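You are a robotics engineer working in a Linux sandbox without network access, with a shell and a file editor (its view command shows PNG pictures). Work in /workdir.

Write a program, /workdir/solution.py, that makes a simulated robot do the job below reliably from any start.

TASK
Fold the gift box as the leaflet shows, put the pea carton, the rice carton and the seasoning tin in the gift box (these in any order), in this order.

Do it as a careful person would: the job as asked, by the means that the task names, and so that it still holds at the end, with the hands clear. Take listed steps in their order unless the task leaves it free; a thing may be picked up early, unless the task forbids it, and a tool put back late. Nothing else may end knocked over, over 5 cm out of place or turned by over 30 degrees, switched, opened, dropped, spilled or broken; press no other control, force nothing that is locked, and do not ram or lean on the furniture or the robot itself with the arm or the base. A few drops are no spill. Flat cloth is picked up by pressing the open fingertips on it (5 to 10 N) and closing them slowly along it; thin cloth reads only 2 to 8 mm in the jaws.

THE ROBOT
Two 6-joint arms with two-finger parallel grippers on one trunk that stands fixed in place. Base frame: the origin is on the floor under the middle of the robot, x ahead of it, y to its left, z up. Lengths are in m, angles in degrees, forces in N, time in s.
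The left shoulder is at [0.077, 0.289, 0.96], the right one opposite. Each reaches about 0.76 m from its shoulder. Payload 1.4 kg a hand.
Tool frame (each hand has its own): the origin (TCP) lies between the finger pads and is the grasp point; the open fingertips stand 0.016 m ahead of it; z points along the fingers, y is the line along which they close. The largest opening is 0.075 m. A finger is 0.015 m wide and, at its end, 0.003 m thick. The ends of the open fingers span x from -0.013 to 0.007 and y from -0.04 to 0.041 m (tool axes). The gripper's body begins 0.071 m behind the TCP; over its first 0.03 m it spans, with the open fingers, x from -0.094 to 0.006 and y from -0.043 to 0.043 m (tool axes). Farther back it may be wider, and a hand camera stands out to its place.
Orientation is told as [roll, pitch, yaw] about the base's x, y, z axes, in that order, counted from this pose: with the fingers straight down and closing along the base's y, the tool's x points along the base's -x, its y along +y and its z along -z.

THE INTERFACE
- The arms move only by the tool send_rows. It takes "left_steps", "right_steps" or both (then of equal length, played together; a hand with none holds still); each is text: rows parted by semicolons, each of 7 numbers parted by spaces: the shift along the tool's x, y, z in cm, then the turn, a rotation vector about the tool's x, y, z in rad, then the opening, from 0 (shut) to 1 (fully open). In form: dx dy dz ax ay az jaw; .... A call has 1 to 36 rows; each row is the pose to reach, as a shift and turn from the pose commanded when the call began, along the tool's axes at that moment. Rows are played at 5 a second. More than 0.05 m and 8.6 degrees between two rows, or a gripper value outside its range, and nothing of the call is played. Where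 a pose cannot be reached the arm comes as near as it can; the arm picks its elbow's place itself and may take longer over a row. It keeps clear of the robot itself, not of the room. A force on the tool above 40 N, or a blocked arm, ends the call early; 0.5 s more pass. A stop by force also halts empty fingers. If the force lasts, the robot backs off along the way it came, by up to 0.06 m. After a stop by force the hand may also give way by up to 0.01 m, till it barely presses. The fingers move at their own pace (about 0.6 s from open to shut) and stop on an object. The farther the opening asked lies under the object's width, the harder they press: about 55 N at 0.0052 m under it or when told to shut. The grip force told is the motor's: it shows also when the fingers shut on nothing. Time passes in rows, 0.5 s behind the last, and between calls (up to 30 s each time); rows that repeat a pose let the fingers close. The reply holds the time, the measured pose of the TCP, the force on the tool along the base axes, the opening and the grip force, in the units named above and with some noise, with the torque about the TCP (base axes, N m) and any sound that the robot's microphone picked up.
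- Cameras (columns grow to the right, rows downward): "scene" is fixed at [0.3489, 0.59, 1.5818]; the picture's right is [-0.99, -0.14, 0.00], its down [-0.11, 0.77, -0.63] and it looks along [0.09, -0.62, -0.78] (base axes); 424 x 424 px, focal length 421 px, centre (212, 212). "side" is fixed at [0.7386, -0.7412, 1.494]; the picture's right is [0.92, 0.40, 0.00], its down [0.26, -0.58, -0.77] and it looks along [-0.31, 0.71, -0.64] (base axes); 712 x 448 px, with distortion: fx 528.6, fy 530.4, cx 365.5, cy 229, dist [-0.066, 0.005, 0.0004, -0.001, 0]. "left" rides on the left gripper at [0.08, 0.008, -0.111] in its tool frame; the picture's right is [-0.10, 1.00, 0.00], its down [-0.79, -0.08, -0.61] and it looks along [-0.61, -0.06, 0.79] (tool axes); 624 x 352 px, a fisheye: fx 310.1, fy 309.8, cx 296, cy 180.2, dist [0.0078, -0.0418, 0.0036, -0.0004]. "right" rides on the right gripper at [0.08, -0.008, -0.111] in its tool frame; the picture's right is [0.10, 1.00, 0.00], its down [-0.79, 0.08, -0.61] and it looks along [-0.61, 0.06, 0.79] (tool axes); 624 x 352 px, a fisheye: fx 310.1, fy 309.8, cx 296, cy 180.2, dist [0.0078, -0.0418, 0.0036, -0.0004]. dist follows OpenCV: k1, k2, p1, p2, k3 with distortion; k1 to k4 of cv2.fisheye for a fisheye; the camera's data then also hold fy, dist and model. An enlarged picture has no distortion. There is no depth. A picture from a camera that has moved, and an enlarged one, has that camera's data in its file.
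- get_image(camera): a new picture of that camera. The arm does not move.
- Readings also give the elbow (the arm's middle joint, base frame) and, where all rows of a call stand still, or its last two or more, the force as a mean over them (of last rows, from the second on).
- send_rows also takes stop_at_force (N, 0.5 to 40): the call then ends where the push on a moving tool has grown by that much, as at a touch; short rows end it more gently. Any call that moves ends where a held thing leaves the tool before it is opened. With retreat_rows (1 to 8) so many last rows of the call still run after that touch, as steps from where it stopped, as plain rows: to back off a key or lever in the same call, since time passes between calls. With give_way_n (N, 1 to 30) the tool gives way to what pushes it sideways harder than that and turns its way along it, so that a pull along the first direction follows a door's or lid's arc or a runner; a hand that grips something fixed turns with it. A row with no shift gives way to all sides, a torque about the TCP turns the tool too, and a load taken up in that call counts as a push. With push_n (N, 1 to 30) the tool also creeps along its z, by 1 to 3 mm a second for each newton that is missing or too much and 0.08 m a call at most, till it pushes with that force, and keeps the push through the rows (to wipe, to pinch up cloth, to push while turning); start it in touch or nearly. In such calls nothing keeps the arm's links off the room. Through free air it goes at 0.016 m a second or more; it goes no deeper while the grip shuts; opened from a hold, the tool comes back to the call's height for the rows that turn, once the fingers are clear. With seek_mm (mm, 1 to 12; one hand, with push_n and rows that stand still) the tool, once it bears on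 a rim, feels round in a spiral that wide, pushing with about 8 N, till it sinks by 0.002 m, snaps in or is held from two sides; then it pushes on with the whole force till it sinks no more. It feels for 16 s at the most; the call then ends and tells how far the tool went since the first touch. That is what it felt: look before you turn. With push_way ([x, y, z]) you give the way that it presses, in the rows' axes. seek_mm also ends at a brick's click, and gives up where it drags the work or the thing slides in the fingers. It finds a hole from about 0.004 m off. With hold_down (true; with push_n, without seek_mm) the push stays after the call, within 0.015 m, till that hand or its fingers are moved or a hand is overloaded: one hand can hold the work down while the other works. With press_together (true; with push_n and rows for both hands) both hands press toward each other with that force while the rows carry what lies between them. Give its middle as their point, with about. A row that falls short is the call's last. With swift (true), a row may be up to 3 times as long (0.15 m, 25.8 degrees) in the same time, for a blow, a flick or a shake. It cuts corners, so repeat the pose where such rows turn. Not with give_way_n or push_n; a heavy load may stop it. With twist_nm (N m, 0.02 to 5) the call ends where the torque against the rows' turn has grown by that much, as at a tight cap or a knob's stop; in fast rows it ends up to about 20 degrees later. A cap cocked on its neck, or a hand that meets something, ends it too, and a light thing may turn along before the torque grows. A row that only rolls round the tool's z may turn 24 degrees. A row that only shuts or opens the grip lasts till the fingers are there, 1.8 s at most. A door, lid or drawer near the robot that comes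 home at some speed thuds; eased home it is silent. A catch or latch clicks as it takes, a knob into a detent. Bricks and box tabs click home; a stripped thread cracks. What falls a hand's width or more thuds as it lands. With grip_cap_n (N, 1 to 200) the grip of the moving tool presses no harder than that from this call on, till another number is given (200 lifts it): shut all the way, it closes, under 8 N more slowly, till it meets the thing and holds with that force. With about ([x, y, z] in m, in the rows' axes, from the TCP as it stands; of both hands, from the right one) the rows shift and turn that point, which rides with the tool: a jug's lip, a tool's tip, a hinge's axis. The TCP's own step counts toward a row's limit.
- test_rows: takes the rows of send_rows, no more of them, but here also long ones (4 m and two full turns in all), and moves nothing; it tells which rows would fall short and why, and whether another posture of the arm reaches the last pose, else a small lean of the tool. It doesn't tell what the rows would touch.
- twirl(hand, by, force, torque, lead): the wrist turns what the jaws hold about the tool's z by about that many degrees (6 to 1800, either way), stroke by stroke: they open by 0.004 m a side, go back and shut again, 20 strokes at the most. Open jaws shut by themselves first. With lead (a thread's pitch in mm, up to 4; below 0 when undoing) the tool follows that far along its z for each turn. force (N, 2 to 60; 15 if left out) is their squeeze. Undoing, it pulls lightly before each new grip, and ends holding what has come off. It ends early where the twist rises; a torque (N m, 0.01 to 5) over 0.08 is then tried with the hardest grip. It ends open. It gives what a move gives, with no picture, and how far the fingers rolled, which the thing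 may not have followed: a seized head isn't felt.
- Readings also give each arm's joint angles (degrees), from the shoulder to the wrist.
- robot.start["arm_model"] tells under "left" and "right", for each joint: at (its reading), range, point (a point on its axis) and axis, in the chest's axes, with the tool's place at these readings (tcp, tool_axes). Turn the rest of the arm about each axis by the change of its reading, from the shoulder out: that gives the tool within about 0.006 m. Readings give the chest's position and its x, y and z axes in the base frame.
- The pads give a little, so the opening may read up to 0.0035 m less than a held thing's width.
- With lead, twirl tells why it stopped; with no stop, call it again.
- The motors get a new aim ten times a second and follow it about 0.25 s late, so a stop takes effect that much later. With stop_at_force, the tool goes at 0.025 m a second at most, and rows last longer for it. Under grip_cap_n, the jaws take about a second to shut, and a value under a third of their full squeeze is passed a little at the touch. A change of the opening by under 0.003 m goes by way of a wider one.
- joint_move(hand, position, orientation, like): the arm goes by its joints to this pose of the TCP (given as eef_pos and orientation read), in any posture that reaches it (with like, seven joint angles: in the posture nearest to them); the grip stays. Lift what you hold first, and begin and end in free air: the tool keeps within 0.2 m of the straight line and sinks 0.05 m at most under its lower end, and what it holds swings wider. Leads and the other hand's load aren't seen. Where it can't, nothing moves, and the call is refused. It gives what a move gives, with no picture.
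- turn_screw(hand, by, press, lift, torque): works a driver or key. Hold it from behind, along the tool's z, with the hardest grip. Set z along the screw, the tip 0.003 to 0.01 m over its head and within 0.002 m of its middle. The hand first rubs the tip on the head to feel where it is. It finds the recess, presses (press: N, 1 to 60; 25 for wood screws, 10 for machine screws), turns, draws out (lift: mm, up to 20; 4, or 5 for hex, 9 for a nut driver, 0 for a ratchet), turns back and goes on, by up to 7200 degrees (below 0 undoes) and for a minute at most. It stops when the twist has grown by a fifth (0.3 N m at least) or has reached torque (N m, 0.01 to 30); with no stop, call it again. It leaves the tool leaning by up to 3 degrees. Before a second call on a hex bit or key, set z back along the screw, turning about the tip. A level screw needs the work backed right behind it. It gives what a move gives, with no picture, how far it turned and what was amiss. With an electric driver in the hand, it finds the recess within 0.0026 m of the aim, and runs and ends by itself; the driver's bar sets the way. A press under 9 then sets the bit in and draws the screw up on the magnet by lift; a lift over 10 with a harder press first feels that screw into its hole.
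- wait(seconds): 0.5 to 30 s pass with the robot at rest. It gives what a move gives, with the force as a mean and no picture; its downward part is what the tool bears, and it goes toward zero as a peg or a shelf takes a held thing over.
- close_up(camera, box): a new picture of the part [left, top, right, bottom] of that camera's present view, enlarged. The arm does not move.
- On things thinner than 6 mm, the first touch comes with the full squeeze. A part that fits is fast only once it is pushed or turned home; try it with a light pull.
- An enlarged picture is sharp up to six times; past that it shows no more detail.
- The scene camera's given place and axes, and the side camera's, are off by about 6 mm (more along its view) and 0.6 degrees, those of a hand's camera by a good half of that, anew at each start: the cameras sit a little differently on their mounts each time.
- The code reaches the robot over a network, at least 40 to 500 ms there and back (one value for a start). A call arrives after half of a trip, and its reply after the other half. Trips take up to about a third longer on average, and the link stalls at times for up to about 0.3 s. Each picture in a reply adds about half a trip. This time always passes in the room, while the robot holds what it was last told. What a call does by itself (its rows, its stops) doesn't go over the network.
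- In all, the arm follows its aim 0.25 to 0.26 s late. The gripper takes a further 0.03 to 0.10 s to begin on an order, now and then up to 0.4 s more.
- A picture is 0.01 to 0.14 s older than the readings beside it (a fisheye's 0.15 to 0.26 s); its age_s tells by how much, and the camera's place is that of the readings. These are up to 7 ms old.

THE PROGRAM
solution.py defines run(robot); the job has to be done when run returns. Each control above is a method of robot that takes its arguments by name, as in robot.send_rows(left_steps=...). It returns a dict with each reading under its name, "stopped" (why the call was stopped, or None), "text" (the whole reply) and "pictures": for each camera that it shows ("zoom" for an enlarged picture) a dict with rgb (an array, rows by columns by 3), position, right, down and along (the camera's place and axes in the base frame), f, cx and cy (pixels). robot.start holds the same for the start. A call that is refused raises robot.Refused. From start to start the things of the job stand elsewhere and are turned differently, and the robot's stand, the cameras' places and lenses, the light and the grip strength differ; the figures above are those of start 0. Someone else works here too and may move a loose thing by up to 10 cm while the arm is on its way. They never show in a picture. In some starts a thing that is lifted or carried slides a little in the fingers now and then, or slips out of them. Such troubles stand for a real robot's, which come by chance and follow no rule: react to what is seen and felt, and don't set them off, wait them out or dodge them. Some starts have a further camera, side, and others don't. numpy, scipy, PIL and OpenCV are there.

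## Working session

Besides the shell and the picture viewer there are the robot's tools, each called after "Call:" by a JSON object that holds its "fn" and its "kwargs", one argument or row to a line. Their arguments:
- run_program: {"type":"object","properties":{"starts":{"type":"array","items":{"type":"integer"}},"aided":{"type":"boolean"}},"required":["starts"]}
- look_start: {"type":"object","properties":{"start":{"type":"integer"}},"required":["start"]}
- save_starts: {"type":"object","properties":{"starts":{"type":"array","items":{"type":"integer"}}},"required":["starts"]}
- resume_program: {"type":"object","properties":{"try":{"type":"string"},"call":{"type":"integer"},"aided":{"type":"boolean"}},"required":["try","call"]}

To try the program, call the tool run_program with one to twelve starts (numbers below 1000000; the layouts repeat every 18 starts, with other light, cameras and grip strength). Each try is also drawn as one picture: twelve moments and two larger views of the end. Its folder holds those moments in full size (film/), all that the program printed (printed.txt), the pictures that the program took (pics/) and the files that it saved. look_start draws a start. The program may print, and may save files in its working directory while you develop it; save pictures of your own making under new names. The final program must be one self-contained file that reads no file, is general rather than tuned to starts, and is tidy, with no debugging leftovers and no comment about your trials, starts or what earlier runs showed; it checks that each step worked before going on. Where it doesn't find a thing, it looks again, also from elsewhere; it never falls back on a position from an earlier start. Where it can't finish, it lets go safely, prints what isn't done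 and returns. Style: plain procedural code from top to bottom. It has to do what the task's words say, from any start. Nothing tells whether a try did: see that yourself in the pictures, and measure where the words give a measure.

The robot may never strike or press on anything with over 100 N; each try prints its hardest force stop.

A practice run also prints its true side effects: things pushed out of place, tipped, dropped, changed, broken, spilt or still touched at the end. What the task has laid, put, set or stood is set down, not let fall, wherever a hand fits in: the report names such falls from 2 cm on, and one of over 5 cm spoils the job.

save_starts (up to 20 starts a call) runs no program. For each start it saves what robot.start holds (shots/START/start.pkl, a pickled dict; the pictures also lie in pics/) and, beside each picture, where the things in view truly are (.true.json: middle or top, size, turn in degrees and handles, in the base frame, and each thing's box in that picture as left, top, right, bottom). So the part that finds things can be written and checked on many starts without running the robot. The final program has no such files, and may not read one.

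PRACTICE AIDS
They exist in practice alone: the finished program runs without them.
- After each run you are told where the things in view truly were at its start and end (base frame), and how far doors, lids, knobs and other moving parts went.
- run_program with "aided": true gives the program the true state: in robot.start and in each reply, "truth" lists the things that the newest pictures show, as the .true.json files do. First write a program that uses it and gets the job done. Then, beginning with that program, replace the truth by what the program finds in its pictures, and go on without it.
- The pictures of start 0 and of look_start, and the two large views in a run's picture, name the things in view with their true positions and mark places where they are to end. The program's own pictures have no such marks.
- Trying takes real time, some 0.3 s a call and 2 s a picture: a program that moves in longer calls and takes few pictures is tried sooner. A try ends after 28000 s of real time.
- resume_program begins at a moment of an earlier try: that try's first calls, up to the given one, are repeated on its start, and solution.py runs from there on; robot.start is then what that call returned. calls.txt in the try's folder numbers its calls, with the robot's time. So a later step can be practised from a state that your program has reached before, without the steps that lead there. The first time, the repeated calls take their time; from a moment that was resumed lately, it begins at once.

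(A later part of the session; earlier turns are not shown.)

```bash
cd /workdir && cat src/e_ends.py src/g_main.py
```

```text
# ---------------------------------------------------------------- moving the box by a wall

def swap_ends():
    """Count the box's sides and ends from the other end."""
    S.box = S.box @ turn('z', 180)
    S.angles = {(name[0], *(-side for side in name[1:])): angle for name, angle in S.angles.items()}


def free_walls():
    """How unsure the long walls' angles are; a closed end holds them upright."""
    return {('wall', s): 3 for s in SIDES if max(S.angles['end', e] for e in SIDES) < 75}


def take_wall(hand, s, along, R, height=28):
    point = vec(s * (HALF_WIDTH + height / np.tan(np.radians(S.angles['wall', s]))), along, height)
    travel(hand, pose(hand, point, R, TIP + UP * 70))
    move(hand, pose(hand, point, R, TIP + UP * 35), jaw=50)
    arrive(hand, pose(hand, point, R), step=12)
    width = grip(hand)
    dbg('take', hand)
    if not 1 < width < 6:
        raise Trouble('the %s hand missed the wall' % hand)


def let_go(hand, width=30):
    relax(hand)
    spread(hand, width)
    move(hand, S.aim[hand] @ shift(z=-70))


def carry(goal):
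    """Slide the box to a pose by one long wall, turning it where its flaps have room."""
    hand = 'left'
    release()

    def path(twist):
        stops = [S.box, goal]
        if abs(twist) > 60:
            stops[1:1] = [level_frame(*S.turning_spot, heading(S.box) + share * twist) for share in (0.25, 0.5, 0.75)]
        return [between(start, end, share) for start, end in zip(stops, stops[1:])
                for share in np.linspace(0, 1, int(abs(wrap(heading(end) - heading(start))) / 7) + 2)[1:]]

    def space(s, R, twist):
        return room(hand, *[box @ frame(R, (s * HALF_WIDTH, 0, 45)) for box in [S.box, *path(twist)[::-4]]])

    twist = wrap(heading(goal) - heading(S.box))
    s, R, twist = max([(s, axes(closing), way) for s in SIDES if S.angles['wall', s] > 60 for closing in (0, 180)
                       for way in (twist, twist - 360 * np.sign(twist)) if abs(way) < 200], key=lambda way: space(*way))
    dbg('carry s %d twist %.0f room %.0f' % (s, twist, space(s, R, twist)))
    spread(hand)
    sight(hand, vec(0, 0, 120), R, free_walls())
    take_wall(hand, s, 0, R)
    held = inv(S.box) @ S.aim[hand]
    move(hand, *[box @ held for box in path(twist)], step=18)
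    arrive(hand, S.aim[hand])
    S.box = goal
    dbg('carried', hand)
    let_go(hand)


def hold():
    """At the bench the right hand takes the near wall and keeps the box down, for the left to work on its far end."""
    for _ in range(3):
        if S.holding:
            return
        if apart(S.box, S.bench) > 40:
            carry(S.bench)
        travel('left', pose('left', vec(0, 200, 150), axes(90)))
        spread('right')
        sight('right', vec(-30, -200, 135), axes(180), free_walls())
        if apart(S.box, S.bench) > 70:
            park('right')
            continue
        lean = -4 if free_walls() else -1       # a wall leaning inward would bar the end's top strip
        take_wall('right', -1, -55, axes(180, lean, -30))
        press('right', TIP, 8)
        dbg('held', 'right')
        S.holding = True
    if not S.holding:
        raise Trouble('the box does not stay where it is put')


def park(hand):
    x, y, yaw = {'left': (330, 430, 0), 'right': (320, -300, 0)}[hand]
    travel(hand, frame(spin('z', yaw) @ DOWN, (x, y, S.table + 220)))


def release():
    if S.holding:
        S.holding = False
        let_go('right')
        park('right')


# ---------------------------------------------------------------- the ears and the ends

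def look_at_ears():
    """Measure the far ears from beyond them, where they stand out against the table unless they are in."""
    ears = [('ear', s, 1) for s in SIDES]
    guesses = [{}] + [{ear: angle} for ear in ears for angle in (75, 0) if abs(angle - S.angles[ear]) > 30]
    loose = {**{ear: 6 for ear in ears if S.angles[ear] < 80}, **{('wall', s): 2 for s in SIDES}}
    spread('left')
    sight('left', vec(0, 165, 120), axes(0), loose, guesses)


def fold_ear(s):
    """Take an ear between the jaws, swing it in as far as it goes and hold it there till the crease has set."""
    hand, lever, height = 'left', 42, 31
    angle = S.angles['ear', s, 1]
    first, hinge = max(angle, 5), vec(s * HALF_WIDTH, EAR_HINGE, height)
    R = lambda a: axes(90 - 90 * s + s * min(a, 163))
    swung = lambda a: pose(hand, hinge + lever * vec(-s * sin(a), cos(a), 0), R(a))
    lean = s * height / np.tan(np.radians(S.angles['wall', s]))
    spot = hinge + vec(lean - s * lever * sin(angle), lever * cos(angle), 0)
    travel(hand, pose(hand, spot + UP * 60, R(first)))
    move(hand, pose(hand, spot + UP * 35, R(first)), jaw=50)
    arrive(hand, pose(hand, spot, R(first)), step=12)
    move(hand, swung(first), jaw=0, step=5, rest=3, grip_cap_n=200)
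    dbg('ear', hand)
    if opening(hand) > 1:
        move(hand, *map(swung, np.linspace(first, 178, int((178 - first) / 6.5) + 2)))
        wait(6)
        dbg('ear over', hand, 'right')
    if opening(hand) > 1:
        move(hand, *map(swung, np.linspace(170, 90, 13)))
        S.angles['ear', s, 1] = 90
    else:
        S.angles['ear', s, 1] = min(angle + 40, 75)
    spread(hand, 25)
    rise(hand, 70)


def fold_ears():
    hold()
    for _ in range(7):
        look_at_ears()
        out = [s for s in SIDES if S.angles['ear', s, 1] < 80]
        if not out:
            return
        fold_ear(out[0])
    raise Trouble('an ear does not stay in')


def at_flap(side, y, z, lean, width=0, force=(0, 0)):
    """The left hand's command with one fingertip (-1 the inner, 1 the outer) here, pushing inward and down."""
    return pose('left', vec(0, y, z), axes(90, -lean, -max(0, lean - 25)), finger(side, width), -vec(0, *force))


def push_upright(side, width, stages):
    """Swing the outer end wall up against the ears; where it stops tells where the end of the box is.

    A stage is the fingertip's angle and radius about the hinge, the hand's lean and its push."""
    move('left', *[at_flap(side, HALF_LENGTH + r * cos(a), r * sin(a), lean, width, (push, 0))
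                   for a, r, lean, push in stages], step=10, rest=1)
    dbg('upright', 'left')
    offset = apply(in_box('left'), finger(side, width))[1] - (HALF_LENGTH + (4.5 if side < 0 else 1.5))
    if abs(offset) > 25:
        raise Trouble('the end flap does not come upright')
    S.box = S.box @ shift(y=offset)


def sweep(*stages):
    """Lead the inner fingertip through stages of y, z, lean, opening, inward push and downward push.

    A call also ends where the flap loses touch with one finger; the sweep then goes on from there."""
    for _ in range(5):
        stopped = move('left', *[at_flap(-1, y, z, lean, width, force) for y, z, lean, width, *force in stages],
                       jaw=[stage[3] for stage in stages], step=6, grip_cap_n=200)
        dbg('swept', 'left')
        if not stopped:
            return
        if 'force' in stopped:
            break
        tip = apply(in_box('left'), finger(-1, opening('left')))[1:]
        stages = stages[np.argmin([np.linalg.norm(tip - stage[:2]) for stage in stages]):]
    raise Trouble('the end flap resists')


def lift_flap():
    """Tip the box up to get the shut fingers under the flap, raise it, open the jaws and bend it over."""
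    hand = 'left'
    reach = np.interp(S.angles['top', 1] + S.angles['inner', 1], [25, 60], [90, 46])
    spread(hand, 0)
    travel(hand, at_flap(-1, 255, 60, 42))
    arrive(hand, at_flap(-1, 250, 24, 42), step=15)
    down, held = measured('right'), S.aim['right']
    move('right', down, shift(z=24) @ about(rotmat(11 * S.box[:3, 0]), apply(down, TIP)) @ down, step=12, rest=1)
    dbg('lifted', hand, 'right')
    stopped = move(hand, at_flap(-1, HALF_LENGTH + reach - 3, 24, 42), step=12)
    dbg('under', hand, 'right')
    move('right', down, held, step=8)
    dbg('lowered', hand, 'right')
    if stopped:
        raise Trouble('the fingers do not get under the end flap')
    arc = ((28, 86, 42, 1), (40, 82, 42, 1.5), (55, 72, 36, 2.5), (70, 54, 22, 4), (84, 42, 10, 7))
    push_upright(-1, 0, [(a, min(r, reach), lean, push) for a, r, lean, push in arc])
    sweep((118, 52, 10, 0, 4, 0), (118, 58, 14, 15, 3, 0), (118, 66, 18, 30, 2, 0), (117, 76, 21, 45, 2, 0),
          (115, 86, 24, 60, 2, 0), (111, 93, 25, 60, 2, 0))
    sweep((98, 93, 25, 60, 3, 1), (86, 85, 26, 60, 3, 2), (77, 74, 28, 60, 2.5, 3), (72, 62, 30, 60, 1.5, 4))


def catch_flap():
    """Take a flap that has been rolled but has sprung open between the jaws."""
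    hand, width = 'left', 60
    spread(hand, width)
    start = at_flap(1, 178, 24, 42, width)
    travel(hand, start @ shift(z=-60))
    move(hand, start, step=12)
    push_upright(1, width, ((40, 44, 42, 1), (55, 43, 42, 2), (70, 42, 38, 4), (86, 40, 32, 7)))
    sweep((64, 66, 30, width, 4, 2))


def squeeze_end():
    """Close the jaws on the double wall low down, till its tabs stand over their slots."""
    hand = 'left'
    sweep((71, 57, 30, 52, 2, 4), (73, 45, 22, 44, 3, 4), (79, 34, 12, 36, 4, 3), (84, 25, 4, 31, 3, 2))
    for height in (12, 8, 8, 12, 5):
        sweep((87, height + 4, 0, 32, 1, 2), (91, height, 0, 26, 0, 2))
        width = grip(hand)
        dbg('squeezed', hand)
        S.curled = width > 7
        if not 7 < width < 27:
            break
        S.box = S.box @ shift(y=apply(in_box(hand), TIP)[1] - (HALF_LENGTH + 1.5 - width / 2))
        if width < 11:
            return
    raise Trouble('the jaws do not close on the double wall')


def stroke_end():
    """Slide the pads down the double wall, to take its tabs into their slots."""
    hand = 'left'
    for stroke in range(4):
        if stroke:
            height = np.clip(apply(in_box(hand), TIP)[2] + 16, 18, 32)
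            move(hand, measured(hand), jaw=14, step=10, grip_cap_n=200)
            move(hand, pose(hand, vec(0, 109, height), axes(90)), step=8)
            grip(hand, 12)
        move(hand, at_flap(-1, 109.5, 9, 0, force=(0, 26)), jaw=0, step=4, rest=2, grip_cap_n=12)
        dbg('pushed', hand)
        if S.clicks:
            break
    relax(hand)
    spread(hand, 30)
    dbg('open', hand)
    rise(hand, 90)


def seat_end():
    """Press the top of the double wall with both fingertips, over the tabs."""
    hand, R, at = 'left', axes(0), TIP - vec(3, 0, 0)
    travel(hand, pose(hand, vec(0, 108, 90), R, at))
    arrive(hand, pose(hand, vec(0, 108, 70), R, at), jaw=70)
    move(hand, *[pose(hand, vec(0, 108, 56), R, at, -UP * force) for force in (4, 10, 16, 20)], step=4, rest=1)
    dbg('top', hand)
    relax(hand)
    rise(hand, 60)


def close_end():
    """Roll the end wall over the ears till both its tabs have clicked home."""
    folds = [(kind, 1) for kind in ('end', 'top', 'inner')]
    shut, *shapes = [dict(zip(folds, angles))
                     for angles in ((90, 87, 93), (0, 0, 0), (0, 60, 5), (45, 15, 5), (51, 52, 2), (50, 45, 55))]
    seated = False
    for tries_left in reversed(range(6)):
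        hold()
        spread('left')
        sight('left', vec(-30, 125, 130), axes(90), {fold: 5 for fold in folds}, [shut] * S.squeezed + shapes)
        upright = S.angles['end', 1] > 75
        if upright and seated and S.clicks >= min(2, tries_left):
            S.angles.update({**shut, **{('wall', s): 89 for s in SIDES}})
            S.clicks, S.squeezed = 0, False
            return
        if not tries_left:
            raise Trouble('the tabs of an end wall have not clicked home')
        seated = upright and not seated
        if seated:
            seat_end()
            continue
        if S.curled and S.angles['end', 1] > 30:
            catch_flap()
        else:
            S.curled = True
            lift_flap()
        S.angles.update({('ear', s, 1): 90 for s in SIDES})
        squeeze_end()
        S.squeezed = True
        stroke_end()


# ---------------------------------------------------------------- the job

def back_off():
    """Let go and lift both hands clear."""
    S.holding = False
    for hand in HANDS:
        relax(hand)
        spread(hand, np.clip(opening(hand) + 12, 30, OPEN))
        if measured(hand)[2, 3] < S.table + 150:
            move(hand, S.aim[hand] @ shift(z=-50), shift(z=50) @ S.aim[hand] @ shift(z=-50))
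    for hand in HANDS:
        park(hand)


def attempt(step, *arguments, tries=4):
    """Do a step; where it fails, back off and begin it again."""
    for tries_left in reversed(range(tries)):
        try:
            return step(*arguments)
        except (Trouble, S.robot.Refused) as trouble:
            dbg('TROUBLE %s: %s' % (step.__name__, trouble), *HANDS)
            back_off()
            if not tries_left:
                raise


def fold_box():
    attempt(survey_table)
    calibrate_mount('right')
    survey_goods(GOODS)
    park('right')
    S.bench = clear_pose(max(345, S.table_edge + 70), 235, 88)
    dbg('bench %s' % S.bench[:2, 3])
    attempt(raise_wall, 1, 156)
    attempt(raise_wall, -1, 140)
    dbg_save()
    for _ in SIDES:
        swap_ends()
        release()
        attempt(fold_ears)
        dbg_save()
    attempt(close_end)
    dbg_save()
    release()
    swap_ends()
    attempt(close_end)
    S.folded = True
    release()
    dbg_save()


def pack_box():
    S.lookouts = LOOKOUTS
    survey_goods(GOODS)
    park('right')
    attempt(carry, clear_pose(max(350, S.table_edge + 120), 70, 145))
    park('left')
    dbg_save()
    for _ in range(4):
        for name in GOODS:
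            if name not in S.packed and (name in S.goods or survey_goods([name])):
                try:
                    attempt(pack, name, tries=2)
                except (Trouble, S.robot.Refused):
                    del S.goods[name]
        S.packed = attempt(check_packed)
        dbg('packed %s' % S.packed, 'right')
        if len(S.packed) == len(GOODS):
            return
    raise Trouble('not everything could be put in the box')


def run(robot):
    begin(robot)
    try:
        fold_box()
        pack_box()
        park('right')
    except (Trouble, robot.Refused) as trouble:
        dbg('GAVE UP %s' % trouble)
        back_off()
        undone = ['the folding of the box'] * (not S.folded) + ['the ' + name for name in GOODS if name not in S.packed]
        print('Stopped: %s. Not done: %s.' % (trouble, ', '.join(undone)))
```

```bash
cd /workdir && cat src/b_model.py
```

```text
# ---------------------------------------------------------------- the box and how it looks

HALF_WIDTH, HALF_LENGTH, WALL, CARD = 69, 113, 53, 3
EAR_HINGE = 110
SIDES = (1, -1)
WOOD = np.array([0.2, -0.33])                   # the table's tint in white light
CREASES = ([(kind, s) for kind in ('wall', 'end', 'top', 'inner') for s in SIDES]
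           + [('ear', s, e) for s in SIDES for e in SIDES])


def rectangle(x0, x1, y0, y1):
    return [(x0, y0), (x1, y0), (x1, y1), (x0, y1)]


def panels(angles):
    """The frame (in the box frame) and the outline of every panel at these crease angles."""
    floor = shift(z=CARD / 2)
    parts = [(floor, rectangle(-HALF_WIDTH, HALF_WIDTH, -HALF_LENGTH, HALF_LENGTH))]
    for s in SIDES:
        wall = floor @ np.diag([s, 1, 1, 1]) @ shift(HALF_WIDTH) @ turn('y', -angles['wall', s])
        parts.append((wall, rectangle(0, WALL, -EAR_HINGE, EAR_HINGE)))
        for e in SIDES:
            ear = wall @ np.diag([1, e, 1, 1]) @ shift(y=EAR_HINGE) @ turn('x', angles['ear', s, e])
            parts.append((ear, [(4.5, 0), (51.6, 0), (49.6, 37), (37, 64), (5, 64)]))
        end = floor @ np.diag([1, s, 1, 1]) @ shift(y=HALF_LENGTH) @ turn('x', angles['end', s])
        top = end @ shift(y=WALL) @ turn('x', angles['top', s])
        inner = top @ shift(y=7) @ turn('x', angles['inner', s])
        parts += [(end, rectangle(-HALF_WIDTH, HALF_WIDTH, 0, WALL)), (top, rectangle(-66, 66, 0, 7)),
                  (inner, [(-66, 0), (66, 0), (64, 51), (-64, 51)])]
    return [(T, np.array(outline, float)) for T, outline in parts]


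def pixels(picture, points):
    """Where points, given in the camera's frame, show in its picture."""
    x, y, z = np.moveaxis(points, -1, 0)
    if picture.get('model') == 'fisheye':
        radius = np.hypot(x, y) + 1e-9
        theta = np.arctan2(radius, z)
        bent = theta * np.polyval([*picture['dist'][::-1], 1], theta ** 2)
        u, v = np.where(theta < 1.3, bent, 9) / radius * np.array([x, y])
    else:
        u, v = np.array([x, y]) / np.maximum(z, 1e-3)
        if 'dist' in picture:
            k1, k2, p1, p2, k3 = picture['dist']
            r2 = np.minimum(u * u + v * v, 3)
            gain = np.polyval([k3, k2, k1, 1], r2)
            u, v = (u * gain + 2 * p1 * u * v + p2 * (r2 + 2 * u * u),
                    v * gain + 2 * p2 * u * v + p1 * (r2 + 2 * v * v))
    return np.stack([picture['cx'] + picture['f'] * u, picture['cy'] + picture.get('fy', picture['f']) * v], -1) - 0.5


def colours(picture, uv):
    """Smoothed colours at pixel positions (a grid of them); nan outside the picture."""
    uv = np.clip(uv, -9, 9999).astype(np.float32)
    return cv2.remap(picture['smooth'], uv[..., 0], uv[..., 1], cv2.INTER_LINEAR, borderValue=(np.nan,) * 3)


def redness(rgb):
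    """About 0.65 on the card and 0 or less on wood and on grey, in sun and shade."""
    return np.log(rgb[..., 0] * rgb[..., 2] / rgb[..., 1] ** 2)


def warm(rgb):
    """True on wood and card, not on grey."""
    return rgb[..., 0] > 1.4 * rgb[..., 2]


def tint(rgb):
    return np.log(rgb[..., [0, 2]] / rgb[..., 1:2])


def prepare(camera, picture):
    R = rotmat(rotvec(np.array([picture['right'], picture['down'], picture['along']]).T))
    place = frame(R, 1000 * vec(*picture['position'])) @ shift(*S.mount.get(camera, ()))
    smooth = (cv2.GaussianBlur(picture['rgb'].astype(np.float32), (0, 0), 0.7) + 4) * S.gains.get(camera, 1)
    red = smooth[redness(smooth) > 0.5]
    return dict(picture, pose=place, smooth=smooth, card=np.median(red, 0) if len(red) > 200 else vec(160, 60, 60))


def photograph(camera):
    if camera in HANDS:
        wait(0.6)       # a picture is older than its readings, so the arm has to stand still
    reply = S.robot.get_image(camera=camera)
    dbg_reply(reply)
    return prepare(camera, reply['pictures'][camera])


def shadow(picture, points):
    """The pixels that a convex body with these corners covers."""
    uv = np.clip(pixels(picture, apply(inv(picture['pose']), points)), -2000, 2000)
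    hull = cv2.convexHull(np.round(16 * uv).astype(np.int32))
    return cv2.fillConvexPoly(np.zeros(picture['rgb'].shape[:2], np.uint8), hull, 1, shift=4).view(bool)


def grow(mask, reach):
    return cv2.dilate(mask.astype(np.uint8), np.ones((2 * reach + 1,) * 2, np.uint8)).view(bool)


def own_fingers(picture, hand, tool):
    """The pixels that the gripper covers in its camera's picture."""
    outline = ((6, -1.5, 19), (6, 5.5, 19), (6, 28.5, -56), (6, 12.5, -85), (-70, -2.5, -62))
    parts = [[(x, side * (opening(hand) / 2 + y), z) for x, y, z in outline] for side in SIDES]
    parts.append([(8, y, z) for y in (-52, 0, 52) for z in (-62, -95)])
    return np.any([shadow(picture, apply(tool, part)) for part in parts], 0)


def past_fingers(hand):
    """A new picture with the gripper blanked out."""
    picture = photograph(hand)
    picture['smooth'][own_fingers(picture, hand, measured(hand)) & ~warm(picture['smooth'])] = np.nan
    return picture


def white_balance(picture):
    """The gains that give the table, the warmer half of what shows where it is, its usual colour."""
    x, y = np.meshgrid(np.arange(310, 520, 10), np.arange(-500, 500, 10))
    rgb = colours(picture, pixels(picture, apply(inv(picture['pose']), np.dstack([x, y, 0 * x + S.table]))))
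    tints = tint(rgb[redness(rgb) < 0.25])
    warmth = tints[:, 0] - tints[:, 1]
    red, blue = np.exp(WOOD - np.median(tints[warmth >= np.median(warmth)], 0))
    return np.float32([red, 1, blue])


def find_fingertip(picture, uv, side):
    """The pixel of the dark fingertip that is expected near uv; None without a light background."""
    u, v = np.round(uv).astype(int)
    patch = cv2.resize(picture['smooth'][v - 18:v + 44, u - 30:u + 31, 0], None, fx=4, fy=4,
                       interpolation=cv2.INTER_CUBIC)
    row, column = 4 * 54, 4 * (30 + 10 * side)
    dark = np.median(patch[row - 8:row + 8, column - 8:column + 8])
    light = np.median(patch[:40, 60:180])
    labels = cv2.connectedComponents((patch < (dark + light) / 2).astype(np.uint8))[1]
    rows, columns = np.nonzero(labels == labels[row, column])
    if light < 1.4 * dark or rows.min() < 4:
        return None
    return vec(u - 30, v - 18) + (vec(columns[rows < rows.min() + 12].mean(), rows.min()) + 0.5) / 4 - 0.5


def calibrate_mount(hand):
    """Find how the hand's camera sits from where it sees its own open fingertips."""
    if hand in S.mount:
        return
    picture = photograph(hand)
    tips = apply(inv(picture['pose']) @ measured(hand), [(6.2, 39.4 * side, 16) for side in SIDES])
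    seen = [find_fingertip(picture, uv, side) for uv, side in zip(pixels(picture, tips), SIDES)]
    if any(uv is None for uv in seen):
        return
    J = np.array([(pixels(picture, tips - e) - pixels(picture, tips)).ravel() for e in np.eye(3)]).T
    error = (np.array(seen) - pixels(picture, tips)).ravel()
    offset = np.linalg.solve(J.T @ J + np.eye(3) / 30, J.T @ error)
    dbg('mount %s %s %s' % (hand, offset.round(1), (J @ offset - error).round(1)))
    if np.abs(J @ offset - error).max() < 2 and np.linalg.norm(offset) < 18:
        S.mount[hand] = offset


def on_panels(parts, index, local):
    T = np.array([part[0] for part in parts])[index]
    return np.einsum('nij,nj->ni', T[:, :3, :3], local) + T[:, :3, 3]


def hits_card(parts, eye, points):
    """Whether the rays from the eye through these points meet any panel."""
    hit = np.zeros(len(points), bool)
    for T, outline in parts:
        start = apply(inv(T), eye)
        ray = apply(inv(T), points) - start
        edge = np.roll(outline, -1, 0) - outline
        for z in (-CARD / 2, 0, CARD / 2):
            reach = (z - start[2]) / np.where(abs(ray[:, 2]) < 1e-9, 1e-9, ray[:, 2])
            spot = (start[:2] + reach[:, None] * ray[:, :2])[:, None] - outline
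            hit |= (reach > 0) & (edge[:, 0] * spot[..., 1] >= edge[:, 1] * spot[..., 0]).all(1)
    return hit


def silhouette(picture, box, parts):
    """Points of the box's outline in a picture: panel, place on it, pixel, outward normal, weight."""
    view = inv(picture['pose']) @ box
    eye = inv(view)[:3, 3]
    rows = []
    for i, (T, outline) in enumerate(parts):
        own = apply(inv(T), eye)
        for p, q in zip(outline, np.roll(outline, -1, 0)):
            count = max(1, int(np.linalg.norm(q - p) / 5))
            along = (q - p) / np.linalg.norm(q - p)
            out = vec(along[1], -along[0])
            face = -np.sign(own[2] * (out @ (own[:2] - p)))
            rows += [(i, *(p + (k + 0.5) / count * (q - p)), face * CARD / 2, *along, 0, *out, face, np.sign(own[2]))
                     for k in range(count)]
    rows = np.array(rows)
    index, local = rows[:, 0].astype(int), rows[:, 1:4]
    points = on_panels(parts, index, local)
    along, out = (on_panels(parts, index, local + rows[:, k:k + 3]) - points for k in (4, 7))
    across = np.cross(along, points - eye)
    across *= (np.sign((across * out).sum(1)) / (np.linalg.norm(across, axis=1) + 1e-9))[:, None]
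    pixel = np.linalg.norm(points - eye, axis=1, keepdims=True) / picture['f']
    keep = ~hits_card(parts, eye, points + across * pixel) & ~hits_card(parts, eye, points + 4 * across * pixel)
    local[:, 2] = rows[:, 10] * CARD / 2        # the cut edges are brown: the red ends on the near face
    points = on_panels(parts, index, local)
    uv = pixels(picture, apply(view, points))
    tangent = pixels(picture, apply(view, points + along)) - uv
    length = np.linalg.norm(tangent, axis=1) + 1e-9
    normal = tangent[:, ::-1] * [1, -1] / length[:, None]
    normal *= np.sign(((pixels(picture, apply(view, points + across)) - uv) * normal).sum(1))[:, None]
    keep &= (uv > 3).all(1) & (uv < vec(*picture['rgb'].shape[1::-1]) - 4).all(1)
    return index[keep], local[keep], uv[keep], normal[keep], np.minimum(1, 1.25 * length[keep])


def find_edges(picture, uv, normal, reach):
    """How far along each normal the card's red ends on wood or something lighter; nan where it does not."""
    steps = np.arange(-reach - 4, reach + 12.1)
    rgb = colours(picture, uv[:, None] + steps[None, :, None] * normal[:, None])
    k = np.arange(3, len(steps) - 12)
    goes_on = np.any([redness(rgb[:, k + d] + rgb[:, k + d + 1]) > 0.35 for d in (6, 8, 10)], 0)
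    inside, outside = (rgb[:, k - 2] + rgb[:, k - 1]) / 2, (rgb[:, k + 2] + rgb[:, k + 3]) / 2
    before, after = ((rgb[:, k + d] - (inside + outside) / 2) @ [1, -2, 1] for d in (0, 1))
    light = outside[..., 1] > inside[..., 1] * np.where(warm(outside), 0.6, 1.15)
    edge = ((redness(inside) > 0.4) & (redness(inside) - redness(outside) > 0.45) & (redness(outside) < 0.3)
            & light & (before >= 0) & (after < 0) & ~goes_on)
    at = np.where(edge, steps[k] + before / np.where(edge, before - after, 1), np.inf)
    nearest = at[np.arange(len(uv)), np.abs(at).argmin(1)]
    return np.where(np.isfinite(nearest), nearest, np.nan)


def fit_box(picture, box, angles, doubt, loose, pivot):
    """Fit the box's pose (doubt: x, y, z, roll, pitch, yaw) and its loose creases to a picture."""
    view = inv(picture['pose'])
    sigma = np.r_[doubt, list(loose.values())]
    x = np.zeros(len(sigma))

    def state(x):
        T = shift(*x[:3]) @ about(rotmat(np.r_[x[3:5], 0]), pivot) @ box @ turn('z', x[5])
        return T, {**angles, **{name: angles[name] + change for name, change in zip(loose, x[6:])}}

    for reach in (36, 30, 24, 18, 12, 8, 5, 3, 3):
        T, now = state(x)
        index, local, uv, normal, weight = silhouette(picture, T, panels(now))
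        error = find_edges(picture, uv, normal, reach) if len(uv) else np.zeros(0)
        seen = ~np.isnan(error)
        if seen.sum() < 10:
            return None
        index, local, uv, normal, weight, error = (v[seen] for v in (index, local, uv, normal, weight, error))
        J = []
        for nudge in 0.01 * np.eye(len(x)):
            T, now = state(x + nudge)
            moved = pixels(picture, apply(view @ T, on_panels(panels(now), index, local)))
            J.append(((moved - uv) * normal).sum(1) / 0.01)
        J, change, scale = np.transpose(J), np.zeros(len(x)), max(0.5, reach / 6)
        for width in scale * vec(3, 3, 1, 1, 1, 1):
            w = weight / (1 + ((error - J @ change) / width) ** 2) / (3 * scale) ** 2
            H = J.T @ (J * w[:, None]) + np.diag(sigma ** -2.0)
            change = np.linalg.solve(H, J.T @ (w * error) - x / sigma ** 2)
        x += change
    T, now = state(x)
    return SimpleNamespace(box=T, angles=now, matched=(abs(error) < 2).sum(), misfit=misfit(picture, T, panels(now)),
                           change=x, doubt=np.sqrt(np.diag(inv(H))))


def misfit(picture, box, parts):
    """The area that shows card where the model has none, or wood where it has some, as a share of the card."""
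    view = inv(picture['pose']) @ box
    x, y = np.meshgrid(np.arange(-140, 141, 4), np.arange(-240, 241, 4))
    ground = np.dstack([x, y, 0 * x])
    shown = card_evidence(picture, pixels(picture, apply(view, ground)))
    mouth = [(shift(z=WALL), np.array(rectangle(-HALF_WIDTH, HALF_WIDTH, -EAR_HINGE, EAR_HINGE)))]
    covered, within = (hits_card(some, inv(view)[:3, 3], ground.reshape(-1, 3)).reshape(x.shape) for some in (parts, mouth))
    labels = cv2.connectedComponents(grow(covered | (shown == 1), 2).astype(np.uint8))[1]
    card = (shown == 1) & np.isin(labels, labels[covered])      # the leaflet shows red too
    return solid(np.where(covered, (shown == -1) & ~within, card)).sum() / (card.sum() + 1)


def solid(mask):
    """A mask without its specks and thin lines."""
    return cv2.morphologyEx(mask.astype(np.uint8), cv2.MORPH_OPEN, np.ones((3, 3), np.uint8))


def card_evidence(picture, uv):
    """1 where pixels show the card, -1 where they show bare wood, else 0 (it may be hidden there)."""
    rgb = colours(picture, uv)
    red, green, blue = np.moveaxis(rgb / picture['card'], -1, 0)
    return (redness(rgb) > 0.45) * 1.0 - ((redness(rgb) < 0.2) & (green > 1.2) & (red > 0.58 * blue))


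def search_box(pictures):
    """The level pose in which the box, folded as it now is, best covers the red in these pictures."""
    cell, margin = 6, 45
    x, y = np.meshgrid(np.arange(-150, S.leaflet + 210, cell), np.arange(-450, 900, cell), indexing='ij')
    points = np.vstack([apply(T, np.c_[0.7 * outline + 0.3 * outline.mean(0), np.zeros(len(outline))])
                        for T, outline in panels(S.angles)]
                       + [[(u, v, CARD) for u in (-60, 0, 60) for v in (-100, -50, 0, 50, 100)]]
                       + [on_panels(panels(S.angles), [i] * 5, np.c_[[46] * 5, np.linspace(-80, 80, 5), [0] * 5])
                          for i in (1, 7)])
    layer = np.round(points[:, 2] / 12).astype(int)
    maps = {k: sum(card_evidence(p, pixels(p, apply(inv(p['pose']), np.dstack([x, y, 0 * x + S.table + 12 * k]))))
                   for p in pictures) for k in set(layer)}
    maps = {k: cv2.GaussianBlur(m, (0, 0), 1.2) for k, m in maps.items()}
    best = (-np.inf, None)
    for direction in heading(S.box) + np.arange(-88, 90, 4):
        steps = np.round(points @ spin('z', direction - 90).T / cell).astype(int)[:, :2] + margin
        score = sum(maps[k][i:i + len(x) - 2 * margin, j:j + x.shape[1] - 2 * margin] for k, (i, j) in zip(layer, steps))
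        i, j = np.add(np.unravel_index(score.argmax(), score.shape), margin)
        if score.max() > best[0]:
            best = (score.max(), level_frame(x[i, j], y[i, j], direction))
    return best[1] if best[0] > 0.3 * len(points) else None


def look(hand, loose={}, guesses=[{}], picture=None, near=None):
    """Measure the box, and with it the hand's own tilt and height error. None if it is not as thought.

    loose tells how unsure some crease angles are; guesses are other angles to begin from."""
    picture = picture or past_fingers(hand)
    tip = apply(measured(hand), TIP)
    start = about(S.tilt[hand].T, tip) @ shift(z=S.height_error[hand]) @ (S.box if near is None else near)
    fits = [fit_box(picture, start, {**S.angles, **guess}, [15, 15, 5, 2, 2, 5], loose, tip) for guess in guesses]
    merit = lambda fit: fit.matched * (1 - 5 * fit.misfit) + 4 * (fit is fits[0]) - 0.05 * apart(fit.box, start) ** 2
    fit = max(filter(None, fits), key=merit, default=None)
    dbg_fit(picture, fit, loose)
    if fit is None or fit.matched < 30 or fit.misfit > 0.04:
        return None
    S.tilt[hand] = rotmat(np.degrees(np.cross(fit.box[:3, 2], UP)))
    box = about(S.tilt[hand], tip) @ fit.box
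    S.height_error[hand] = box[2, 3] - S.table
    S.box, S.angles = level_frame(*box[:2, 3], heading(box)), fit.angles
    return fit


def find_box(hand, loose={}, guesses=[{}], picture=None):
    """Look for the box afresh, with the fixed cameras too."""
    picture = picture or past_fingers(hand)
    box = search_box([picture] + [photograph(camera) for camera in S.fixed_cameras])
    return None if box is None else look(hand, loose, guesses, picture, box)


def apart(a, b):
    """How far the ends of the box lie apart in two poses."""
    ends = [(0, HALF_LENGTH * e, 0) for e in SIDES]
    return np.linalg.norm(apply(a, ends) - apply(b, ends), axis=1).max()


def sight(hand, spot, R, loose={}, guesses=[{}]):
    """Hold the hand over this spot of the box and measure the box from there."""
    for lift in (0, 0, 50, 25):
        expected = S.box
        travel(hand, pose(hand, spot + UP * lift, R))
        if (look(hand, loose, guesses) or find_box(hand, loose, guesses)) and apart(expected, S.box) < 40:
            return
    raise Trouble('the box cannot be made out')


def begin(robot):
    S.robot, S.reply = robot, robot.start
    if 'left_eef_pos' not in S.reply: wait(0.5)  # dbg
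    S.model = robot.start['arm_model']
    S.chest = 1000 * vec(*S.reply['chest position'])
    S.aim = {hand: measured(hand) for hand in HANDS}
    S.jaw = dict.fromkeys(HANDS, OPEN)
    S.tilt = dict.fromkeys(HANDS, np.eye(3))
    S.height_error = dict.fromkeys(HANDS, 0.0)
    S.gains, S.mount, S.goods = {}, {}, {}
    S.clicks, S.packed, S.lookouts = 0, set(), LOOKOUTS
    S.holding = S.curled = S.squeezed = S.folded = False
    S.angles = dict.fromkeys(CREASES, 0.0)
    S.table, S.leaflet = 740.0, 650
    S.box = level_frame(400, 200, 90)
    S.fixed_cameras = [name for name in ('scene', 'side') if name in robot.start['pictures']]
    for camera, picture in robot.start['pictures'].items():
        S.gains[camera] = white_balance(prepare(camera, picture))
    dbg_reply(robot.start)
```

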